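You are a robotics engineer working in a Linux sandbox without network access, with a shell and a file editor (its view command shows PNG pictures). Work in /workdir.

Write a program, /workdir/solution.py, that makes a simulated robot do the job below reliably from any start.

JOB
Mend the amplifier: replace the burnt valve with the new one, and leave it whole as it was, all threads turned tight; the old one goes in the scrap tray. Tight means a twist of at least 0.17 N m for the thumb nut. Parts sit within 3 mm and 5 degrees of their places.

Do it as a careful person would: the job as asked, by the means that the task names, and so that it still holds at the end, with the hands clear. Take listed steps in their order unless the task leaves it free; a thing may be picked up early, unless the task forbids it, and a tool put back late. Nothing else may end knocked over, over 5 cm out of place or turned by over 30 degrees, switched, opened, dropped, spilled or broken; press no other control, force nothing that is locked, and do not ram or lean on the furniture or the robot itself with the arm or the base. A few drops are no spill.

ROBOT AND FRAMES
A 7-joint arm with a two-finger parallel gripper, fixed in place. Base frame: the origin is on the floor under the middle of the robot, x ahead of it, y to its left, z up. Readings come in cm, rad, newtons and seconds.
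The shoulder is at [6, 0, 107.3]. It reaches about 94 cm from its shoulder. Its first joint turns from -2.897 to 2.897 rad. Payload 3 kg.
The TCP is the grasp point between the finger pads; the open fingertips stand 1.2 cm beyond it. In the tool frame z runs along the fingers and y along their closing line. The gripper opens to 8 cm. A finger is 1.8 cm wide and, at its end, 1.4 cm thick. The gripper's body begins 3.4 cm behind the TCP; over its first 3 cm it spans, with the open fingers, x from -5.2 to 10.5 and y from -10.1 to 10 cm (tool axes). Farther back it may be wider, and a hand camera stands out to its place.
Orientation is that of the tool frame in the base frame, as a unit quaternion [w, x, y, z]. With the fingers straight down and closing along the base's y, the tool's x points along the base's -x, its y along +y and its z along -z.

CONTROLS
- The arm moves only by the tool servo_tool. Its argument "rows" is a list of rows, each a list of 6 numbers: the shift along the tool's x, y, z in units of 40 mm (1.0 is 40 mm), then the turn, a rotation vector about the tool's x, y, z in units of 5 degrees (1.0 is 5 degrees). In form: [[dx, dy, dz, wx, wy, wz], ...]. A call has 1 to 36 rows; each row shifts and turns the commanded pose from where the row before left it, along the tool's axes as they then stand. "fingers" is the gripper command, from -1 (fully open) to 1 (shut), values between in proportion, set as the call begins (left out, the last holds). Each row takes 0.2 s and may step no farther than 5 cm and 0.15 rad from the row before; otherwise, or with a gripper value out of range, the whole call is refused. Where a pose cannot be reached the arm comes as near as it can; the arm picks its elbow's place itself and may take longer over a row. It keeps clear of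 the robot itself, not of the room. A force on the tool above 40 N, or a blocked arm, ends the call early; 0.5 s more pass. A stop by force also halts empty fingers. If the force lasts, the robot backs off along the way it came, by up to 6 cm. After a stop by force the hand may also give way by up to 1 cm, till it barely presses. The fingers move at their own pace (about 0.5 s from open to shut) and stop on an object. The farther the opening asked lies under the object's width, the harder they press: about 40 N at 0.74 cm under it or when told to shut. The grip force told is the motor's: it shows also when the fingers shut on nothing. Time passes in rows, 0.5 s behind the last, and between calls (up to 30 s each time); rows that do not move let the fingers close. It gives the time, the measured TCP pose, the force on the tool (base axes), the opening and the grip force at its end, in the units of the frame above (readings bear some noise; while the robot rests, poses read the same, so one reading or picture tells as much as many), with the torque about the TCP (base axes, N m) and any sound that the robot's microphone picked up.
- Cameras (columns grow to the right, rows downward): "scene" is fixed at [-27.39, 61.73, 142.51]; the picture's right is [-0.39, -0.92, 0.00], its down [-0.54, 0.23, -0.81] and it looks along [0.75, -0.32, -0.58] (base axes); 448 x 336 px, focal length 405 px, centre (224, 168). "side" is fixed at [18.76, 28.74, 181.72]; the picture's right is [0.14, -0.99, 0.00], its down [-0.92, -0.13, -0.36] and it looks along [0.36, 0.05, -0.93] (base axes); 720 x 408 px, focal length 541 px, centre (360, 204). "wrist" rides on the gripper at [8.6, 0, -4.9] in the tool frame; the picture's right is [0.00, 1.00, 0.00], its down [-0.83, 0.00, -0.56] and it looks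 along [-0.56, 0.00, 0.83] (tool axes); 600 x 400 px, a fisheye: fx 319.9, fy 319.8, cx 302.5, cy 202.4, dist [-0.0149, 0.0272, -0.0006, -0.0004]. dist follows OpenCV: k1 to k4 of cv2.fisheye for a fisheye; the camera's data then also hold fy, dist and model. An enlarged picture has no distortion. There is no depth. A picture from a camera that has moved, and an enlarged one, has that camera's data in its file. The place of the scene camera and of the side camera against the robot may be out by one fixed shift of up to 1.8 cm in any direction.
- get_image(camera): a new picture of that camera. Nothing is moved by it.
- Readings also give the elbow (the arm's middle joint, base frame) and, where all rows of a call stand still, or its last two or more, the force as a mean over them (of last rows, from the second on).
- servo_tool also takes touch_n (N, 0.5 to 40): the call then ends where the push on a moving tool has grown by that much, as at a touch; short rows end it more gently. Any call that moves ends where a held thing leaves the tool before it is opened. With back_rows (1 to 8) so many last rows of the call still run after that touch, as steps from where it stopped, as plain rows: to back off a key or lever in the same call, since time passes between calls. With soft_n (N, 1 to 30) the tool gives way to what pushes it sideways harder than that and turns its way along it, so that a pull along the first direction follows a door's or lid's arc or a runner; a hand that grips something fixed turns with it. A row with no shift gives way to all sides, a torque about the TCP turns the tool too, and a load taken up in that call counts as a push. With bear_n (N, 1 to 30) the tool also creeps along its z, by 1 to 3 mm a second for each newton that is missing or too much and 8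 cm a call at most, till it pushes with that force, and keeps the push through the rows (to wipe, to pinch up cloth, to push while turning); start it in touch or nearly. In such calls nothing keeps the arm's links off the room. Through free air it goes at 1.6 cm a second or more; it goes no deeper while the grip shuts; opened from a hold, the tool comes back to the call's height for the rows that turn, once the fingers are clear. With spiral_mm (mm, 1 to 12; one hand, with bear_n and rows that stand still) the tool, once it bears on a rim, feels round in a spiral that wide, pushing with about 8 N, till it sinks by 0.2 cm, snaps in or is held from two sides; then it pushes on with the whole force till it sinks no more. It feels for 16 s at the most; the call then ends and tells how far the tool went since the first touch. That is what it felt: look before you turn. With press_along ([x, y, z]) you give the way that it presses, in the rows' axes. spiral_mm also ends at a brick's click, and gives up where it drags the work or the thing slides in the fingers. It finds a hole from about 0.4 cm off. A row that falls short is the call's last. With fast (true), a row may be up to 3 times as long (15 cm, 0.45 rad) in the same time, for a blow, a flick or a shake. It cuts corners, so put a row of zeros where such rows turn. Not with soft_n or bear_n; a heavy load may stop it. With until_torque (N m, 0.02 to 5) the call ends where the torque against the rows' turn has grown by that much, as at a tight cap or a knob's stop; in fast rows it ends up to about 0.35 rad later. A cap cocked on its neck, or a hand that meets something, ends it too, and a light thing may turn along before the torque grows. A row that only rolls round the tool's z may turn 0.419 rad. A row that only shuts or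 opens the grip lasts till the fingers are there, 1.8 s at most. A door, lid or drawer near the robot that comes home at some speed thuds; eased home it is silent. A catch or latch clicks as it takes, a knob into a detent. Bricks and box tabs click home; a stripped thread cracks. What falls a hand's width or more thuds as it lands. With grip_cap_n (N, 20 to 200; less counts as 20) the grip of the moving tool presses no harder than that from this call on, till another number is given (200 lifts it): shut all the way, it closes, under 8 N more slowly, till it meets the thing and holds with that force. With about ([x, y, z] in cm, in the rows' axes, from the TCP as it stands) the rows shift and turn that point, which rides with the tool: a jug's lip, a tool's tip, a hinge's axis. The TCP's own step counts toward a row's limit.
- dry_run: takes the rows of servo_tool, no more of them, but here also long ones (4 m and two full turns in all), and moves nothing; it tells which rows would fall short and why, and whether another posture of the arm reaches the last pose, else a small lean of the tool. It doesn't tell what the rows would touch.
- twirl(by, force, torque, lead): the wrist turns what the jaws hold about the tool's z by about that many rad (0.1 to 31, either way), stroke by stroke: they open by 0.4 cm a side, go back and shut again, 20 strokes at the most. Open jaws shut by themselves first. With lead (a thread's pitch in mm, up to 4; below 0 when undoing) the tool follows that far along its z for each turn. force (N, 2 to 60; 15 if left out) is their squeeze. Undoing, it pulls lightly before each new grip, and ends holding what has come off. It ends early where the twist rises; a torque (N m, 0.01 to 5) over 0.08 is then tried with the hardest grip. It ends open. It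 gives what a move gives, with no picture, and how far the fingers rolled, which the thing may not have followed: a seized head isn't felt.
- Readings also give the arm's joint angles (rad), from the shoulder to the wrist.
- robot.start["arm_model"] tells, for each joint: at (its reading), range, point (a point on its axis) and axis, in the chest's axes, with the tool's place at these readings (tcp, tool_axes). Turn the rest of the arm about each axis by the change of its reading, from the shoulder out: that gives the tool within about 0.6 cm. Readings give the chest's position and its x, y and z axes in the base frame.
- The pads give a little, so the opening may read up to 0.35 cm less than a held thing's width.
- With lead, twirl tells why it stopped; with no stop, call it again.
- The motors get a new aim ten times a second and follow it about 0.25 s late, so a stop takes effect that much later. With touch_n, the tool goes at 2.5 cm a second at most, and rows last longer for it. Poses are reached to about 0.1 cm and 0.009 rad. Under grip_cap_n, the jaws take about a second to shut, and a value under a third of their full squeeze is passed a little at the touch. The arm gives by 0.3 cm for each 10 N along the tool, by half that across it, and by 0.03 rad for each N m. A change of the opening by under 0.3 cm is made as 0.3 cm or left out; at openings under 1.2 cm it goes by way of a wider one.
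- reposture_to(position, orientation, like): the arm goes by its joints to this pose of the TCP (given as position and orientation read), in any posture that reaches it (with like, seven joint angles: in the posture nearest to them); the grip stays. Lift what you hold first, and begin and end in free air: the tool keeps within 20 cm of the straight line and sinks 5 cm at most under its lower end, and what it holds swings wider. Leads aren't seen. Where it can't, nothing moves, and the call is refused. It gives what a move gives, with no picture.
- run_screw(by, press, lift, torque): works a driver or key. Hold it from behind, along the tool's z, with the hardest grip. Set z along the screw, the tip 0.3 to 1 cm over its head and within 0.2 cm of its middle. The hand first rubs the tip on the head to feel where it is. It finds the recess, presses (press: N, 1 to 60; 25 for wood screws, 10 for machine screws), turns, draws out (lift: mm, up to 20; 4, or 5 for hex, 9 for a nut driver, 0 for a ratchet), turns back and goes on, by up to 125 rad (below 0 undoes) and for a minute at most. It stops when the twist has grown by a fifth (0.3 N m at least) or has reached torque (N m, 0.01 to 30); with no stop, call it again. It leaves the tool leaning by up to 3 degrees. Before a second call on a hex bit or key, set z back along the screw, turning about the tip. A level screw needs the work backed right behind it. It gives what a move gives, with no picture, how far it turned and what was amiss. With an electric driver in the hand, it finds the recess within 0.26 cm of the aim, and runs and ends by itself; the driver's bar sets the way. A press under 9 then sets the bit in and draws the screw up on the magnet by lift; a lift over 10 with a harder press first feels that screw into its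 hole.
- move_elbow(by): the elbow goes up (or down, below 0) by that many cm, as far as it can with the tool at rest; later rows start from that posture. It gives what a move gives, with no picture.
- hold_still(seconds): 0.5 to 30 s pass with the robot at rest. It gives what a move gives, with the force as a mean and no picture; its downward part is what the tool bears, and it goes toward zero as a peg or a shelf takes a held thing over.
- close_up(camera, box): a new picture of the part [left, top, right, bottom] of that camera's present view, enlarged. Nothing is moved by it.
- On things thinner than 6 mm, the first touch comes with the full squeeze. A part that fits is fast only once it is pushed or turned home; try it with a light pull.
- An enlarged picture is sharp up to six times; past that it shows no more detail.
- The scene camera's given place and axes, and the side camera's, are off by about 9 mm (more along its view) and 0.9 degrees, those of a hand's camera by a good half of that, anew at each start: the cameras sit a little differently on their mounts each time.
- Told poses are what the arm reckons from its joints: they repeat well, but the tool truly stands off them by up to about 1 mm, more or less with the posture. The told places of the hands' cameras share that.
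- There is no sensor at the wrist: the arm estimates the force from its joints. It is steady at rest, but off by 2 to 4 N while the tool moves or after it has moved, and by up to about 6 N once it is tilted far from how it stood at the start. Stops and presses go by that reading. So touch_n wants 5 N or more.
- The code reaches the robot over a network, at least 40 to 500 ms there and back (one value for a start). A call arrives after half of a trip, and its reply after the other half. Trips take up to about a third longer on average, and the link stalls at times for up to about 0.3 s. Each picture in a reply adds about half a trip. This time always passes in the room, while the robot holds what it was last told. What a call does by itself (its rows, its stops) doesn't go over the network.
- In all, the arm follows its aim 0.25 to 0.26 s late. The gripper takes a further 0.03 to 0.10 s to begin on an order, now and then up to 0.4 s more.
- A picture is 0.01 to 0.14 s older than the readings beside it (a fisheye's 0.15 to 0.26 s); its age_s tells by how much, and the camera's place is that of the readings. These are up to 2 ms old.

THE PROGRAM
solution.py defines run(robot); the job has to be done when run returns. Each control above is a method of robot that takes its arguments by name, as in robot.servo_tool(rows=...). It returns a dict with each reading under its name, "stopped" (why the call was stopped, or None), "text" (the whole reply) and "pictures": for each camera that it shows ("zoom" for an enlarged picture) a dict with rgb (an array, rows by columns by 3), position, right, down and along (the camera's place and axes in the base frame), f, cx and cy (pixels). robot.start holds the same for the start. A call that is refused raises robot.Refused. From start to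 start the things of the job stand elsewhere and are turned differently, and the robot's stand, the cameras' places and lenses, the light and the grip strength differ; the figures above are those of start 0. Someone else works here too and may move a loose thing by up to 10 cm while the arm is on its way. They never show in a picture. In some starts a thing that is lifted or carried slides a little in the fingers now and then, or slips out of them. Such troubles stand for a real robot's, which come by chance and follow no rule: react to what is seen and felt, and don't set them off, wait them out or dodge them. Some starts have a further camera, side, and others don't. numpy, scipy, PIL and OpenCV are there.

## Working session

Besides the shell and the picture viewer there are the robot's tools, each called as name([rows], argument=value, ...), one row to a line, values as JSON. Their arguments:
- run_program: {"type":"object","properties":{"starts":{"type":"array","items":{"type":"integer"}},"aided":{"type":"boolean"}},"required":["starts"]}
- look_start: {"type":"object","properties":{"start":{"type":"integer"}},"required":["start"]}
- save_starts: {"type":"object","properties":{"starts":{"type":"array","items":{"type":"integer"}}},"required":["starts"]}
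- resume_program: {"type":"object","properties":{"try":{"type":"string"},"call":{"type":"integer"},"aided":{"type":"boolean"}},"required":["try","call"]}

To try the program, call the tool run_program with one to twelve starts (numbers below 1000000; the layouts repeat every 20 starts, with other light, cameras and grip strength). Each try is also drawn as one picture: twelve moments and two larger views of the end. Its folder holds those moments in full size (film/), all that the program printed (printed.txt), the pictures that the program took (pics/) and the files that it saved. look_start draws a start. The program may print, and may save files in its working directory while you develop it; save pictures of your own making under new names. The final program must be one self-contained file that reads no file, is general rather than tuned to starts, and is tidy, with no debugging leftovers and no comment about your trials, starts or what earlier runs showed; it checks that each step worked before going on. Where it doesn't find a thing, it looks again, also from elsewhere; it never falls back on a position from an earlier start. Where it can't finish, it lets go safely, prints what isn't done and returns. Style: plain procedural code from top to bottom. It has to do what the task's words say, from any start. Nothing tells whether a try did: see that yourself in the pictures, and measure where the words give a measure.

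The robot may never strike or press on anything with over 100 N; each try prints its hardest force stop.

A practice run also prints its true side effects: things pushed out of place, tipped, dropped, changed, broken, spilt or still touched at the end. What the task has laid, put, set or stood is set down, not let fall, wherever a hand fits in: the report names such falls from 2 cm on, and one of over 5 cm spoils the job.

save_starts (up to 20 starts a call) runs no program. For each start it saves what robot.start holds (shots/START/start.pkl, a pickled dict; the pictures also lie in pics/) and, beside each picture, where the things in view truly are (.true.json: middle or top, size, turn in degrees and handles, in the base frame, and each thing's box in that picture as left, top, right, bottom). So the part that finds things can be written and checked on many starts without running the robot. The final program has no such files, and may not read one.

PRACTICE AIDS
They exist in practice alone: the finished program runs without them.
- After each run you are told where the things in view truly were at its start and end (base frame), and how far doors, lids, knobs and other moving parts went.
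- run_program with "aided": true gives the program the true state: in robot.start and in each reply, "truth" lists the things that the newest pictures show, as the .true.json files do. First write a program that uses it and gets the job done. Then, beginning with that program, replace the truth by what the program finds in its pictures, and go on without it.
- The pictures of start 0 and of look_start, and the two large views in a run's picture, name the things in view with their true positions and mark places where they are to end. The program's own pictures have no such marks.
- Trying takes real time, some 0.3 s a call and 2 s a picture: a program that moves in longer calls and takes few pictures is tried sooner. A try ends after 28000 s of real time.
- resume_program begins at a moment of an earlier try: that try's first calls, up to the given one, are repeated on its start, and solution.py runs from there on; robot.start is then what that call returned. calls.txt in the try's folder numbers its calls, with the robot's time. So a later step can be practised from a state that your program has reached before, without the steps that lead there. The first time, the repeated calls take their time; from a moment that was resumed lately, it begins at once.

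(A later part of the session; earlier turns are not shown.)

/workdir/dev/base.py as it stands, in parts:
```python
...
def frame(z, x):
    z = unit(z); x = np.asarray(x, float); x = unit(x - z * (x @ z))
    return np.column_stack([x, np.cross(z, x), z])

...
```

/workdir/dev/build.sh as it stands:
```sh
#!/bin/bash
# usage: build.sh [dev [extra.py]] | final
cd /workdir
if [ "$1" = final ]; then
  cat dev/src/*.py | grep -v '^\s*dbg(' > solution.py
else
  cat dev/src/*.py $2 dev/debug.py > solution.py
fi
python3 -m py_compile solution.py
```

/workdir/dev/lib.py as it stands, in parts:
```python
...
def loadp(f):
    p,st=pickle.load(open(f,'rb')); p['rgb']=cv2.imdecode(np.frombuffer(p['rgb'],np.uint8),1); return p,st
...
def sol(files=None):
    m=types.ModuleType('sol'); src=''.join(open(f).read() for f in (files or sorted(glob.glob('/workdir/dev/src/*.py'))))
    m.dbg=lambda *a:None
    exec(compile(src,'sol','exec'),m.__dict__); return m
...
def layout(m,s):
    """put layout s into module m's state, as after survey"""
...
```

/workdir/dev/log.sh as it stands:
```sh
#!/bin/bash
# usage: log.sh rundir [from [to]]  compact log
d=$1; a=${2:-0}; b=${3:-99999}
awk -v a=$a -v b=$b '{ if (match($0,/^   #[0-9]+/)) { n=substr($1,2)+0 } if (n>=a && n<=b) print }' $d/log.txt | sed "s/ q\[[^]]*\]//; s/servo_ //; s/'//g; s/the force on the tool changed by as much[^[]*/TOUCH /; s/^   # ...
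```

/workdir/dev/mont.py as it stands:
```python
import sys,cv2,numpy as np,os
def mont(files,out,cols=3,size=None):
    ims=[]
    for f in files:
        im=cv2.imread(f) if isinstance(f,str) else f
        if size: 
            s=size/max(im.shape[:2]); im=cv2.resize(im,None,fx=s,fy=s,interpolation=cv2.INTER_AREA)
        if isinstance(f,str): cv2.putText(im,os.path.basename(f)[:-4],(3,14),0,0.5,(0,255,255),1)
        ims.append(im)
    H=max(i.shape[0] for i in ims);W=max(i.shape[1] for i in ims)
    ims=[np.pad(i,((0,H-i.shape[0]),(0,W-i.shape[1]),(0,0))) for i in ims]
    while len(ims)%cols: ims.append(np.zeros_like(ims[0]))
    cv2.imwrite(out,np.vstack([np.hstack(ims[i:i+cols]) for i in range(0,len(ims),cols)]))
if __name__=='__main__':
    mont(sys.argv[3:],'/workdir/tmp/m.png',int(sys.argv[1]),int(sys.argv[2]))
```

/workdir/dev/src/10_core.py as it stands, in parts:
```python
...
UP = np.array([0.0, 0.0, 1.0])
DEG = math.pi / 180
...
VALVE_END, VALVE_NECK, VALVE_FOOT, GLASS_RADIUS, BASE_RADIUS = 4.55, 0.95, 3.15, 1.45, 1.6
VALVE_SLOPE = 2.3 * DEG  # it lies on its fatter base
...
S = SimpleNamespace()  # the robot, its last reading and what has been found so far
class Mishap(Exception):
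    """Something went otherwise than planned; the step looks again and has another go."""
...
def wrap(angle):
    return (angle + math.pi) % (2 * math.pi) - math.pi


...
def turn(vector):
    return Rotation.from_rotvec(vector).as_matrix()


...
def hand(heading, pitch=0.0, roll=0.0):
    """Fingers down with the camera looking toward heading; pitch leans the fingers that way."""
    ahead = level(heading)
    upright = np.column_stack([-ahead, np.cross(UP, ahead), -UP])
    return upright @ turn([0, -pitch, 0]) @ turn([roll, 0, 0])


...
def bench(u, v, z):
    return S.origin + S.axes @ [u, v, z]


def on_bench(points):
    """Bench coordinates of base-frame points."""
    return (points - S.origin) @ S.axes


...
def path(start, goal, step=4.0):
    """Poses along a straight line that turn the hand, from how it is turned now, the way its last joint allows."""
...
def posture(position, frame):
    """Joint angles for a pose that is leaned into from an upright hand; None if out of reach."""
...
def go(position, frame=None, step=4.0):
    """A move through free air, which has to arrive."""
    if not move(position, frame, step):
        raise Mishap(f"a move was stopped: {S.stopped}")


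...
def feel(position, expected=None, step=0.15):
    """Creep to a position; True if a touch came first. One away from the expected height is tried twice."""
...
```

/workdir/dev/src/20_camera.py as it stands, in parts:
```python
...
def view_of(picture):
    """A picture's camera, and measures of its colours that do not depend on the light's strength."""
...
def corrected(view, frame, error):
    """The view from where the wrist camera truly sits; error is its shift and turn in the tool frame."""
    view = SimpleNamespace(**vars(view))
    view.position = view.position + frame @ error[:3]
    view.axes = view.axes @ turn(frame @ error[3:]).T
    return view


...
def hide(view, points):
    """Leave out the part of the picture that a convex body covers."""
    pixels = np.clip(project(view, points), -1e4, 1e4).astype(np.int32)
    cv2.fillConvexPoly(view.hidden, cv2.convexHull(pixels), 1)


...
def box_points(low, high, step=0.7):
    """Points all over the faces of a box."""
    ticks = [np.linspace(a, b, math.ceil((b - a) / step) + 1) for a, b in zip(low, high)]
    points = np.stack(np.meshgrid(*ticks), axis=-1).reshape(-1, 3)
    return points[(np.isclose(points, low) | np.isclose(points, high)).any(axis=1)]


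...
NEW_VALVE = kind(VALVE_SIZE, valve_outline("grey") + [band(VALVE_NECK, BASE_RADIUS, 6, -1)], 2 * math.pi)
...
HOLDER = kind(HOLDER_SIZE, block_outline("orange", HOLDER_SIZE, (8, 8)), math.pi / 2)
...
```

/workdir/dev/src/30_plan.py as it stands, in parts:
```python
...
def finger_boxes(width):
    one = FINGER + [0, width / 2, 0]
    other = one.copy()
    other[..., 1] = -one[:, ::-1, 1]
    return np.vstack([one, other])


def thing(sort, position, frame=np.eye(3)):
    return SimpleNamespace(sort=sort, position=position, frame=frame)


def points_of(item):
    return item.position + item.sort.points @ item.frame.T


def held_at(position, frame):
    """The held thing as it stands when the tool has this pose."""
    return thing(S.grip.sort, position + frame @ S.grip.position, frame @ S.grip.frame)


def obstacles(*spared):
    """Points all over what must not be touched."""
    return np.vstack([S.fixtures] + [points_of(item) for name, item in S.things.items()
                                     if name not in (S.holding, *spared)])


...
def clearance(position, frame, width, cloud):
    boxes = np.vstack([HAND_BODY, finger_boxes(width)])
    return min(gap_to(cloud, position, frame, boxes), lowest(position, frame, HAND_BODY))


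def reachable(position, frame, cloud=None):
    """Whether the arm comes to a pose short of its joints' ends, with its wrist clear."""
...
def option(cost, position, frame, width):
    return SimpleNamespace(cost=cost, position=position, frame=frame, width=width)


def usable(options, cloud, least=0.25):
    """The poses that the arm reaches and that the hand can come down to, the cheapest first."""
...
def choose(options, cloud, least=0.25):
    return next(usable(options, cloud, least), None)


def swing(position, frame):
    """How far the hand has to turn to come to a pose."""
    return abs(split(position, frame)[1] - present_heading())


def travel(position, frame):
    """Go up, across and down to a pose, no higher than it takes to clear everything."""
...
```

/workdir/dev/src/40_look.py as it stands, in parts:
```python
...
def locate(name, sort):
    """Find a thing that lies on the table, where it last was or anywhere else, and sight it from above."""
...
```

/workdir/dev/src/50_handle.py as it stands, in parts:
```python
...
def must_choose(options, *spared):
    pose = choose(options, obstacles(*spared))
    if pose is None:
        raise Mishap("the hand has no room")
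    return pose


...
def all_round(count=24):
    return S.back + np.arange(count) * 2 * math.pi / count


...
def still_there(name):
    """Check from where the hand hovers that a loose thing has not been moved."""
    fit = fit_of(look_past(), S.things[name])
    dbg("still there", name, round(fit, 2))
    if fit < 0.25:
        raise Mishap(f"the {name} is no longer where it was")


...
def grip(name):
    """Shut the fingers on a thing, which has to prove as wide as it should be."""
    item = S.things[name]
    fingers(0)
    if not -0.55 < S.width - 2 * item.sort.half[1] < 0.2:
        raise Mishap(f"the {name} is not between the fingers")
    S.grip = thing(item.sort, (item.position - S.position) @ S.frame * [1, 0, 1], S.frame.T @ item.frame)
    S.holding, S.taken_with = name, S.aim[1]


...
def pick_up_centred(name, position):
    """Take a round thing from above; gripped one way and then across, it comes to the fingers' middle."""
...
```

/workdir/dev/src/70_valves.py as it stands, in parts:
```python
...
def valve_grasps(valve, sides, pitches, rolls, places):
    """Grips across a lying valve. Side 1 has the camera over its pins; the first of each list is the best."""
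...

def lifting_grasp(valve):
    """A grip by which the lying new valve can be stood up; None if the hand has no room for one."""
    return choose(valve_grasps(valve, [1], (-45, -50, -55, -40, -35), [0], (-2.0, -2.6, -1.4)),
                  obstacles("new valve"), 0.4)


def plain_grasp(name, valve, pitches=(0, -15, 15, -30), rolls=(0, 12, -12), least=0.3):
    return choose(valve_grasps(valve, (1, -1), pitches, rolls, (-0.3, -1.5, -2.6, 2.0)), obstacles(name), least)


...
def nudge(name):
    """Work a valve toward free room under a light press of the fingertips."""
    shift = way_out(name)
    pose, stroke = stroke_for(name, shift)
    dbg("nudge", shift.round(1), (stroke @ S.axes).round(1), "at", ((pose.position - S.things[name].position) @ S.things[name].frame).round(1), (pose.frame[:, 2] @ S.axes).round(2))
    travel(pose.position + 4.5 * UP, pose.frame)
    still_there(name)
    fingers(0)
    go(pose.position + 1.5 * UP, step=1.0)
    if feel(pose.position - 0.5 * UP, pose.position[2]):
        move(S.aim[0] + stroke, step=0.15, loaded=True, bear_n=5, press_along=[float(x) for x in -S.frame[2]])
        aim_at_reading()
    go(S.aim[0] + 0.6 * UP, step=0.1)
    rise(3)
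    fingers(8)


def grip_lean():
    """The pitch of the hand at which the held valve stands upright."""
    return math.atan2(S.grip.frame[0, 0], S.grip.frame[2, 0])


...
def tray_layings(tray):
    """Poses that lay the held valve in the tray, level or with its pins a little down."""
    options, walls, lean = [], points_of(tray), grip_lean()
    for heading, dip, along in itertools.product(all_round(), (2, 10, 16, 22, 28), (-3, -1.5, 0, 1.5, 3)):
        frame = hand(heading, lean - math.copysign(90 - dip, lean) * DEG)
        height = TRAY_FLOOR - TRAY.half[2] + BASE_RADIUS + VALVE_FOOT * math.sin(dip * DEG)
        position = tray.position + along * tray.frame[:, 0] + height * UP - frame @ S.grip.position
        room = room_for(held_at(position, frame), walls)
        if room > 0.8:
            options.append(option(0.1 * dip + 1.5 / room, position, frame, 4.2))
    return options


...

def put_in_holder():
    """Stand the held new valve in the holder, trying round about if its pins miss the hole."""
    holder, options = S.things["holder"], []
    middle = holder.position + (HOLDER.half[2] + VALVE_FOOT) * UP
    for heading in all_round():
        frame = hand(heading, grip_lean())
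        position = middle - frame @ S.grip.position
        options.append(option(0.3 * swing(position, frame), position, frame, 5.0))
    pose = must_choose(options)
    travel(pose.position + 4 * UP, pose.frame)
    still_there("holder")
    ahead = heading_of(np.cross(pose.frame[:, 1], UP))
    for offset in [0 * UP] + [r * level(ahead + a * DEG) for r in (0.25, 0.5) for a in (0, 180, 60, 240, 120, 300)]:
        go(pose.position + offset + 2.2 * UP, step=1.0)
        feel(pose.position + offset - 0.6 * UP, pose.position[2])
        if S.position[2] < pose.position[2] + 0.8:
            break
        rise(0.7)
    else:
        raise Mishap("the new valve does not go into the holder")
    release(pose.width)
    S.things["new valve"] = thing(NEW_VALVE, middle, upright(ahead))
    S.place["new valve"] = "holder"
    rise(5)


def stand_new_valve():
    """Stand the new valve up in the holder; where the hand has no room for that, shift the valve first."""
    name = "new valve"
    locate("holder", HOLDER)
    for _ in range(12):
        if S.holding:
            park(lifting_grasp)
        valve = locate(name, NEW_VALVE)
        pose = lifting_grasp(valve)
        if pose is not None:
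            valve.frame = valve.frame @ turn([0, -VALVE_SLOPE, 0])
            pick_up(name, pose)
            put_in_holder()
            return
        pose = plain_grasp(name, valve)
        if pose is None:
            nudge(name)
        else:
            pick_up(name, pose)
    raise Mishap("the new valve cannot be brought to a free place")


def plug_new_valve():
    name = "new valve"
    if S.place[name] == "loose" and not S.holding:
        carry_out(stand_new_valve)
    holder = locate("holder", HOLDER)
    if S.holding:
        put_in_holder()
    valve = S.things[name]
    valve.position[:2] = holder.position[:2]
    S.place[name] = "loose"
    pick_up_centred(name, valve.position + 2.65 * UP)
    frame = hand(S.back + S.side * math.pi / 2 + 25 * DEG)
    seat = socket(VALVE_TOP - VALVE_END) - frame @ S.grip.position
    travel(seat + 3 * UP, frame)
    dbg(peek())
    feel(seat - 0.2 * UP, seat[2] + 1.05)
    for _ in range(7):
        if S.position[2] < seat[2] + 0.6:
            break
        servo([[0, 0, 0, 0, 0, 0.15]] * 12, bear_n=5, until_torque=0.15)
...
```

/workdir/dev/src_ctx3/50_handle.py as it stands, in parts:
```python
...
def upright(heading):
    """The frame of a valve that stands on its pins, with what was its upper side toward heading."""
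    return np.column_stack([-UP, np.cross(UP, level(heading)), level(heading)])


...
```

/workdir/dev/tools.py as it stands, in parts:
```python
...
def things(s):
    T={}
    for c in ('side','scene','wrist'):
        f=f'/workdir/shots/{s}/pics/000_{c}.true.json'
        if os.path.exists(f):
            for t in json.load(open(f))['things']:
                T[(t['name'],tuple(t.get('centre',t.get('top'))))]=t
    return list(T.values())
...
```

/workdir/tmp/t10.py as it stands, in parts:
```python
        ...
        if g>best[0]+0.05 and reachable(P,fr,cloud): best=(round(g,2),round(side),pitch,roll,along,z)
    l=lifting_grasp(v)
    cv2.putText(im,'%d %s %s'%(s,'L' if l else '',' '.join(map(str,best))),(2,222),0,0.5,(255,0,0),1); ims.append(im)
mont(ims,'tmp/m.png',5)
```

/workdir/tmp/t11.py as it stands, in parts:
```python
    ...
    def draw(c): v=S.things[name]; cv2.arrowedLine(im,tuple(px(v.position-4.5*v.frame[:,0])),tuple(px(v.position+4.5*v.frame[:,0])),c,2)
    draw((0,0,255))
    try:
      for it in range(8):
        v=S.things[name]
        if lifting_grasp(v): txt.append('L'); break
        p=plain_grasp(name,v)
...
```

```bash
cd /workdir && cat >> dev/lib.py <<'P'
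def restore(m,f,s):
    """module state as at picture file f of start s"""
    p,st=loadp(f); S=m.S; vars(S).update(st)
    sorts=[v for v in vars(m).values() if isinstance(v,types.SimpleNamespace) and hasattr(v,'outline')]
    for it in list(getattr(S,'things',{}).values())+([S.grip] if hasattr(S,'grip') else []):
        it.sort=[v for v in sorts if np.allclose(v.half,it.sort.half) and v.outline[0].colour==it.sort.outline[0].colour][0]
    view=m.corrected(m.view_of(p),S.frame,S.camera_error)
    for low,high in m.finger_boxes(S.width): m.hide(view,S.position+m.box_points(low-0.1,high+0.1)@S.frame.T)
    return p,view
def pfiles(run): return sorted(glob.glob(run+'/p[0-9]*.pkl'),key=lambda f:int(os.path.basename(f)[1:-4]))
P
W=150 dev/log.sh runs/030_start10 78 92 | grep -v hold_s; python3 - <<'P'
import sys,time; sys.path.insert(0,'dev')
from lib import *
m=sol(); globals().update({k:v for k,v in vars(m).items() if not k.startswith('__')})
for f in pfiles('runs/030_start10'):
    p,st=loadp(f)
    if st.get('holding') and 'pick_up' in st['who']:
        restore(m,f,10); print(f, m.grip_lean()/DEG, S.grip.position)
        cloud=obstacles(); holder=S.things['holder']; middle = holder.position + (HOLDER.half[2] + VALVE_FOOT) * UP
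        print([(round(clearance(middle-fr@S.grip.position,fr,5,cloud),1), int(reachable(middle-fr@S.grip.position,fr,cloud))) for fr in [hand(h,m.grip_lean()) for h in all_round()]])
P
```

```text
#79 get_image {camera: wrist} [look<still_there<reach_for]
still there new valve 0.88
#80 105s {rows: 16,touch_n: 6} -> [-29.17,-0.66,1.76] F[1.1,2.0,1.6] Mz0.04 w5.16 g0 [feel<reach_for<pick_up]
#81 106s {rows: 1,fingers: 1.0} -> [-29.15,-0.66,1.75] F[0.9,2.2,1.3] Mz-0.03 w2.73 g42 [fingers<grip<pick_up]
#83 get_image {camera: wrist} [look<peek<pick_up]
peek
#84 108s {rows: 2} -> [-29.16,-0.66,4.7] F[1.9,2.0,-0.3] Mz-0.06 w2.73 g42 [rise<pick_up<stand_new_valve]
!!! mishap the hand has no room
#85 110s {rows: 3} -> [-29.16,-0.68,7.72] F[0.5,1.9,-2.0] Mz-0.06 w2.73 g42 []
=== step stand_new_valve ()
#86 111s {rows: 2} -> [-29.18,-0.67,10.75] F[2.1,3.8,-2.7] Mz-0.07 w2.73 g42 [travel<look_down<locate]
#87 112s {rows: 5} -> [-17.72,-8.18,12.56] F[0.7,3.0,-0.6] Mz-0.19 w2.73 g42 [travel<look_down<locate]
#89 get_image {camera: wrist} [look<look_down<locate]
locate holder [-20.81 -13.85 1.1 ] 85.7 0.64
park new valve [-31.3 -4.8 1.7]
#90 116s {rows: 6} -> [-31.38,-4.77,6.3] F[2.6,1.6,-1.6] Mz-0.17 w2.73 g42 [travel<park<stand_new_valve]
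#91 117s {rows: 1} -> [-31.33,-4.78,4.7] F[2.3,2.7,0.5] Mz0.06 w2.73 g42 [travel<park<stand_new_valve]
runs/030_start10/p063.pkl 89.97782534313264 [ 2.63818    -0.          0.12716785]
[(np.float64(-2.7), 0), (np.float64(-2.7), 0), (np.float64(-2.7), 0), (np.float64(-2.7), 1), (np.float64(-2.7), 1), (np.float64(-2.7), 1), (np.float64(-2.7), 1), (np.float64(-2.7), 1), (np.float64(-2.7), 0), (np.float64(-2.7), 0), (np.float64(-2.7), 0), (np.float64(-2.7), 0), (np.float64(-2.7), 0), (np.float64(-2.7), 1), (np.float64(-2.7), 1), (np.float64(-2.7), 1), (np.float64(-2.7), 0), (np.float64(-2.7), 0), (np.float64(-2.7), 0), (np.float64(-2.7), 0), (np.float64(-2.7), 0), (np.float64(-2.7), 0), (np.float64(-2.7), 0), (np.float64(-2.7), 0)]
runs/030_start10/p083.pkl 57.14507132279698 [1.00961991 0.         0.9508188 ]
[(np.float64(-0.1), 0), (np.float64(-0.1), 0), (np.float64(-0.1), 0), (np.float64(-0.1), 0), (np.float64(-0.1), 1), (np.float64(-0.1), 1), (np.float64(-0.1), 1), (np.float64(-0.1), 1), (np.float64(-0.1), 1), (np.float64(-0.1), 1), (np.float64(-0.1), 1), (np.float64(-0.1), 1), (np.float64(-0.1), 1), (np.float64(-0.1), 1), (np.float64(-0.1), 1), (np.float64(-0.1), 1), (np.float64(-0.1), 0), (np.float64(-0.1), 0), (np.float64(-0.1), 0), (np.float64(-0.1), 0), (np.float64(-0.1), 0), (np.float64(-0.1), 0), (np.float64(-0.1), 0), (np.float64(-0.1), 0)]
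runs/030_start10/p107.pkl 57.32342213137145 [1.49296454 0.         1.24722714]
[(np.float64(0.4), 0), (np.float64(0.4), 0), (np.float64(0.4), 0), (np.float64(0.4), 0), (np.float64(0.4), 1), (np.float64(0.4), 1), (np.float64(0.4), 1), (0.4, 1), (0.0, 1), (0.0, 1), (0.0, 1), (0.0, 1), (np.float64(0.4), 1), (np.float64(0.4), 1), (np.float64(0.4), 1), (np.float64(0.4), 1), (np.float64(0.4), 0), (np.float64(0.4), 0), (np.float64(0.4), 0), (np.float64(0.4), 0), (np.float64(0.4), 0), (np.float64(0.4), 0), (np.float64(0.4), 0), (np.float64(0.4), 0)]
```

```bash
cd /workdir && python3 - <<'P'
import sys,time; sys.path.insert(0,'dev')
from lib import *
m=sol(); globals().update({k:v for k,v in vars(m).items() if not k.startswith('__')})
np.set_printoptions(linewidth=200,suppress=True)
for s in (11,):
    layout(m,s); S.holding='new valve'; cloud=obstacles()
    print(S.joint_low,S.joint_high,on_bench(S.shoulder).round(),on_bench(S.things['holder'].position).round(1))
    holder=S.things['holder']; middle = holder.position + (HOLDER.half[2] + VALVE_FOOT) * UP
    for lean in (42,47):
        for h in all_round():
            fr=hand(h,lean*DEG); p=middle+2*UP
            c=clearance(p,fr,5,cloud)
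            qs=[posture(p+z*UP,fr) for z in (0,8)]
            if lean==47 or c>0.25: print(lean,round(wrap(h-S.back)/DEG),round(c,1),[None if q is None else q.round(2).tolist() for q in qs])
P
```

```text
[-2.86234 -1.72788 -2.86234  0.10472 -2.86234 -0.57596 -3.64774] [2.86234 1.72788 2.86234 3.03687 2.86234 3.12414 2.07694] [-20. -52.  33.] [-25.7   7.    1.1]
42 0 1.8 [None, [1.23, 0.41, -0.35, 2.46, -0.05, -0.44, 0.23]]
42 15 1.0 [[0.5, 0.66, 0.34, 2.38, -0.05, -0.57, -0.31], [0.27, 0.46, 0.62, 2.46, 0.14, -0.42, -0.46]]
42 -75 1.1 [None, None]
42 -60 2.5 [None, None]
42 -45 3.2 [None, None]
42 -30 3.2 [[1.9, 0.92, -1.01, 2.32, -0.51, -0.26, 1.56], None]
42 -15 3.2 [[1.61, 0.76, -0.65, 2.38, 0.04, -0.47, 0.66], [1.9, 0.69, -1.13, 2.38, -0.72, -0.37, 1.35]]
47 0 1.8 [None, [1.21, 0.45, -0.31, 2.48, 0.02, -0.58, 0.18]]
47 15 1.0 [None, [0.28, 0.5, 0.57, 2.47, 0.01, -0.55, -0.37]]
47 30 0.0 [[-0.02, 0.88, 0.79, 2.38, -0.1, -0.5, -0.84], [-0.29, 0.9, 1.27, 2.39, 0.72, -0.44, -1.58]]
47 45 0.0 [[-0.26, 1.05, 1.13, 2.29, 0.69, -0.24, -1.91], [0.57, 0.32, 0.28, 2.23, 1.67, 0.45, -2.29]]
47 60 0.0 [[0.55, 0.54, 0.23, 2.13, 1.48, 0.6, -2.44], [0.61, 0.34, 0.17, 2.2, 1.38, 0.66, -2.25]]
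47 75 0.0 [[0.5, 0.58, 0.24, 2.06, 1.17, 0.75, -2.39], [0.55, 0.39, 0.17, 2.11, 1.12, 0.84, -2.26]]
47 90 0.0 [[0.52, 0.63, 0.18, 1.95, 0.94, 0.94, -2.4], [0.56, 0.46, 0.13, 1.99, 0.92, 1.04, -2.3]]
47 105 0.0 [[0.53, 0.7, 0.17, 1.81, 0.73, 1.12, -2.43], [0.58, 0.54, 0.1, 1.84, 0.75, 1.23, -2.37]]
47 120 0.0 [[0.59, 0.78, 0.12, 1.65, 0.58, 1.3, -2.51], [0.62, 0.63, 0.08, 1.68, 0.6, 1.42, -2.46]]
47 135 0.0 [[0.65, 0.86, 0.08, 1.48, 0.44, 1.48, -2.62], [0.66, 0.72, 0.06, 1.51, 0.46, 1.59, -2.58]]
47 150 0.0 [[0.71, 0.93, 0.06, 1.33, 0.31, 1.63, -2.75], [0.72, 0.8, 0.04, 1.35, 0.33, 1.74, -2.72]]
47 165 0.0 [[0.78, 1.0, 0.03, 1.2, 0.18, 1.74, -2.9], [0.78, 0.87, 0.02, 1.22, 0.19, 1.85, -2.88]]
47 -180 0.0 [[0.85, 1.03, 0.01, 1.13, 0.05, 1.8, -3.08], [0.85, 0.91, 0.01, 1.15, 0.05, 1.91, -3.07]]
47 -165 0.0 [[0.93, 1.02, -0.02, 1.15, -0.09, 1.79, -3.26], [0.92, 0.9, -0.01, 1.16, -0.09, 1.9, -3.27]]
47 -150 0.0 [[1.0, 0.98, -0.04, 1.23, -0.22, 1.71, -3.43], [0.99, 0.85, -0.03, 1.25, -0.23, 1.82, -3.45]]
47 -135 0.0 [[1.05, 0.91, -0.05, 1.37, -0.36, 1.59, -3.57], [1.05, 0.78, -0.04, 1.39, -0.37, 1.7, -3.61]]
47 -120 0.0 [None, None]
47 -105 0.0 [None, None]
47 -90 0.0 [None, None]
47 -75 1.0 [None, None]
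47 -60 2.3 [None, None]
47 -45 2.3 [None, None]
47 -30 2.3 [[2.0, 1.04, -1.06, 2.34, -0.36, -0.32, 1.54], None]
47 -15 2.3 [[1.63, 0.81, -0.65, 2.38, 0.17, -0.58, 0.61], [1.98, 0.81, -1.17, 2.43, -0.52, -0.48, 1.27]]
```

```bash
cd /workdir && python3 - <<'P'
def sub(f,a,b):
    s=open(f).read(); assert s.count(a)==1,(f,a,s.count(a)); open(f,'w').write(s.replace(a,b))
f='dev/src/70_valves.py'
sub(f,'''    """A grip by which the lying new valve can be stood up; None if the hand has no room for one."""
    return choose(valve_grasps(valve, [1], (-45, -50, -55, -40, -35), [0], (-2.0, -2.6, -1.4)),
                  obstacles("new valve"), 0.4)
''','''    """A grip by which the lying new valve can be stood up in the holder; None if there is no room for one."""
    valve = thing(valve.sort, valve.position, valve.frame @ turn([0, -VALVE_SLOPE, 0]))
    for side, pitches in ((1, (-45, -50, -40)), (-1, (25, 20))):
        for pose in usable(valve_grasps(valve, [side], pitches, [0], (-2.0, -2.6)), obstacles("new valve"), 0.4):
            if standing_pose(seen_from(pose, valve), 0.4):
                return pose
    return None
''')
sub(f,'''def grip_lean():
    """The pitch of the hand at which the held valve stands upright."""
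    return math.atan2(S.grip.frame[0, 0], S.grip.frame[2, 0])
''','''def lean_of(held):
    """The pitch of the hand at which a valve that is held so stands upright."""
    return math.atan2(held.frame[0, 0], held.frame[2, 0])
''')
sub(f,'points_of(tray), grip_lean()','points_of(tray), lean_of(S.grip)')
sub(f,'''def put_in_holder():
    """Stand the held new valve in the holder, trying round about if its pins miss the hole."""
    holder, options = S.things["holder"], []
    middle = holder.position + (HOLDER.half[2] + VALVE_FOOT) * UP
    for heading in all_round():
        frame = hand(heading, grip_lean())
        position = middle - frame @ S.grip.position
        options.append(option(0.3 * swing(position, frame), position, frame, 5.0))
    pose = must_choose(options)
''','''def in_holder():
    """The new valve as it stands in the holder."""
    return thing(NEW_VALVE, S.things["holder"].position + (HOLDER.half[2] + VALVE_FOOT) * UP, upright(S.back))


def standing_pose(held, least):
    """The pose in which the hand stands a valve that is held so in the holder; None if there is no room."""
    options = []
    for heading in all_round():
        frame = hand(heading, lean_of(held))
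        position = in_holder().position - frame @ held.position
        options.append(option(0.3 * swing(position, frame), position, frame, 5.0))
    return choose(options, obstacles("new valve"), least)


def put_in_holder():
    """Stand the held new valve in the holder, trying round about if its pins miss the hole."""
    pose = standing_pose(S.grip, 0.15)
    if pose is None:
        raise Mishap("the hand has no room at the holder")
''')
sub(f,'''    S.things["new valve"] = thing(NEW_VALVE, middle, upright(ahead))
''','''    S.things["new valve"] = in_holder()
''')
sub(f,'''    holder = locate("holder", HOLDER)
    if S.holding:
        put_in_holder()
    valve = S.things[name]
    valve.position[:2] = holder.position[:2]
    S.place[name] = "loose"
    pick_up_centred(name, valve.position + 2.65 * UP)
''','''    locate("holder", HOLDER)
    if S.holding:
        put_in_holder()
    S.things[name], S.place[name] = in_holder(), "loose"
    pick_up_centred(name, in_holder().position + 2.65 * UP)
''')
sub(f,'''    if feel(pose.position - 0.5 * UP, pose.position[2]):''','''    if feel(pose.position - 0.5 * UP, pose.position[2], step=0.08):''')
sub(f,'go(pose.position + 1.5 * UP, step=1.0)\n    if feel','go(pose.position + 1.0 * UP, step=1.0)\n    if feel')
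f='dev/src/50_handle.py'
sub(f,'''    S.grip = thing(item.sort, (item.position - S.position) @ S.frame * [1, 0, 1], S.frame.T @ item.frame)
    S.holding, S.taken_with = name, S.aim[1]''','''    S.holding, S.grip, S.taken_with = name, seen_from(S, item), S.aim[1]''')
sub('dev/src/30_plan.py','''def held_at(position, frame):''','''def seen_from(pose, item):
    """A thing in the frame of a tool whose fingers have shut on it."""
    return thing(item.sort, (item.position - pose.position) @ pose.frame * [1, 0, 1], pose.frame.T @ item.frame)


def held_at(position, frame):''')
s=open('tmp/t11.py').read()
s=s.replace("if lifting_grasp(v): txt.append('L'); break","l=lifting_grasp(v)\n        if l: sp=standing_pose(seen_from(l,v),.1); txt.append('L lean %.0f'%(lean_of(seen_from(l,v))/DEG)); break")
open('tmp/t11.py','w').write(s)
P
python3 tmp/t11.py
```

```text
0 0s L lean 50
1 1s g[-0.3  0.   0.2] z[ 0.  0. -1.] L lean 50
2 1s g[-0.3  0.   0.2] z[ 0.  0. -1.] L lean 50
3 1s g[-2.6 -0.   0.2] z[ 0.  0. -1.] L lean -70
4 3s n[1.8 0.8] p0 g[2.  0.  0.6] z[ 0.  0. -1.] L lean -70
5 1s g[-0.3 -0.   0.2] z[ 0.  0. -1.] L lean -70
6 0s L lean -70
7 3s n[3. 0.] p0 g[ 2.  -0.   0.2] z[ 0.  0. -1.] L lean -70
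8 4s n[1.9 4.6] p10 g[2.  0.1 0.6] z[-0.  -0.2 -1. ] L lean 50
9 3s n[-1.4 -1.4] p0 g[-2.6 -0.1  0.6] z[-0.   0.2 -1. ] L lean -65
10 2s n[-1.  0.] p0 g[-2.6  0.   0.2] z[ 0.  0. -1.] L lean 50
11 1s g[2.  0.  0.2] z[ 0.  0. -1.] L lean -70
12 0s L lean -70
13 10s n[-0. -8.] p20 n[-0. -6.] p10 n[-0. -4.] p0 g[-0.3 -0.1  0.6] z[ 0.   0.2 -1. ] L lean -70
14 0s L lean -65
15 0s L lean 50
16 7s n[-2.3 -5.5] p10 n[-1.5 -3.7] p0 g[-2.6 -0.1  0.6] z[ 0.   0.2 -1. ] L lean -70
17 1s g[-2.6  0.   0.2] z[ 0.  0. -1.] L lean -70
18 2s n[-5.  0.] p0 L lean -70
19 1s g[-1.5  0.   0.6] z[-0.5  0.  -0.9] L lean -70
```

```bash
cd /workdir && python3 - <<'P'
def sub(f,a,b):
    s=open(f).read(); assert s.count(a)==1,(f,a,s.count(a)); open(f,'w').write(s.replace(a,b))
f='dev/src/70_valves.py'
s=open(f).read()
i=s.index('def lifting_grasp'); j=s.index('def plain_grasp')
s=s[:i]+s[j:]
i=s.index('def standing_pose'); j=s.index('    travel(pose.position + 4 * UP, pose.frame)\n    still_there("holder")')
s=s[:i]+'''def standing_poses(held):
    """The poses in which the hand can stand a valve that is held so in the holder, the best first."""
    options = []
    for heading in all_round(36):
        frame = hand(heading, lean_of(held))
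        position = in_holder().position - frame @ held.position
        options.append(option(0.3 * swing(position, frame), position, frame, 5.0))
    return usable(options, obstacles("new valve"))


def lifting_leans():
    """The side and the pitches from which a lying valve can be gripped to end upright in the holder."""
    valve = thing(NEW_VALVE, bench(0, 0, BASE_RADIUS), turn([0, -VALVE_SLOPE, 0]))
    for side, pitches in ((1, (-45, -50, -41)), (-1, (25, 20))):
        helds = [seen_from(valve_grasps(valve, [side], [pitch], [0], [-2.0])[0], valve) for pitch in pitches]
        pitches = [pitch for pitch, held in zip(pitches, helds) if list(itertools.islice(standing_poses(held), 2, 3))]
        if pitches:
            return [side], pitches
    raise Mishap("the hand has no room at the holder")


def put_in_holder():
    """Stand the held new valve in the holder, trying round about if its pins miss the hole."""
    pose = next(standing_poses(S.grip), None)
    if pose is None:
        raise Mishap("the hand has no room at the holder")
'''+s[j:]
open(f,'w').write(s)
sub(f,'''    locate("holder", HOLDER)
    for _ in range(12):
''','''    locate("holder", HOLDER)
    sides, pitches = lifting_leans()

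    def lifting_grasp(valve):
        return choose(valve_grasps(valve, sides, pitches, [0], (-2.0, -2.6)), obstacles(name), 0.4)

    for _ in range(12):
''')
s=open('tmp/t11.py').read()
s=s.replace("    draw((0,0,255))\n","    draw((0,0,255)); sides,pitches=lifting_leans(); txt.append(str(pitches))\n    def lifting_grasp(valve): return choose(valve_grasps(valve, sides, pitches, [0], (-2.0, -2.6)), obstacles(name), 0.4)\n").replace("sp=standing_pose(seen_from(l,v),.1); ","")
open('tmp/t11.py','w').write(s)
P
python3 tmp/t11.py | cut -c1-110 | sed 's/z\[[^]]*\]//; s/  */ /g' && dev/build.sh dev
```

```text
0 0s [-45, -50, -41] L lean 49
1 1s [-45, -50, -41] g[-0.3 0. 0.2] L lean 49
2 1s [-45, -50, -41] g[-0.3 0. 0.2] L lean 49
3 1s [-45, -50, -41] g[-2.6 -0. 0.2] L lean 49
4 3s [-45, -50, -41] n[1.8 0.8] p0 g[2. 0. 0.6] L lean 49
5 1s [-45, -50, -41] g[-0.3 -0. 0.2] L lean 49
6 2s [-45, -50, -41] g[-0.3 0. 0.2] L lean 49
7 3s [-45, -50, -41] n[3. 0.] p0 g[ 2. -0. 0.2] L lean 49
8 4s [-45, -50, -41] n[1.9 4.6] p10 g[2. 0.1 0.6] L lean 49
9 5s [-45, -50, -41] n[-1.4 -1.4] p0 g[-2.6 -0.1 0.6] L lean 49
10 2s [-45, -50, -41] n[-1. 0.] p0 g[-2.6 0. 0.2] L lean 49
11 1s [25, 20] g[2. 0. 0.2] L lean -70
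12 1s [-45, -50, -41] g[-0.3 0. 0.2] L lean 49
13 10s [-45, -50, -41] n[-0. -8.] p20 n[-0. -6.] p10 n[-0. -4.] p0 g[-0.3 -0.1 0.6] L lean 
14 1s [-45, -50, -41] g[-0.3 0. 0.6] L lean 49
15 0s [-45, -50, -41] L lean 49
16 7s [-45, -50] n[-2.3 -5.5] p10 n[-1.5 -3.7] p0 g[-2.6 -0.1 0.6] L lean 45
17 1s [-45, -50, -41] g[-2.6 0. 0.2] L lean 49
18 4s [-45, -50, -41] n[-5. 0.] p0 g[-2.6 0. 0.2] L lean 49
19 2s [-45, -50, -41] g[-1.5 0. 0.6] L lean 49
```

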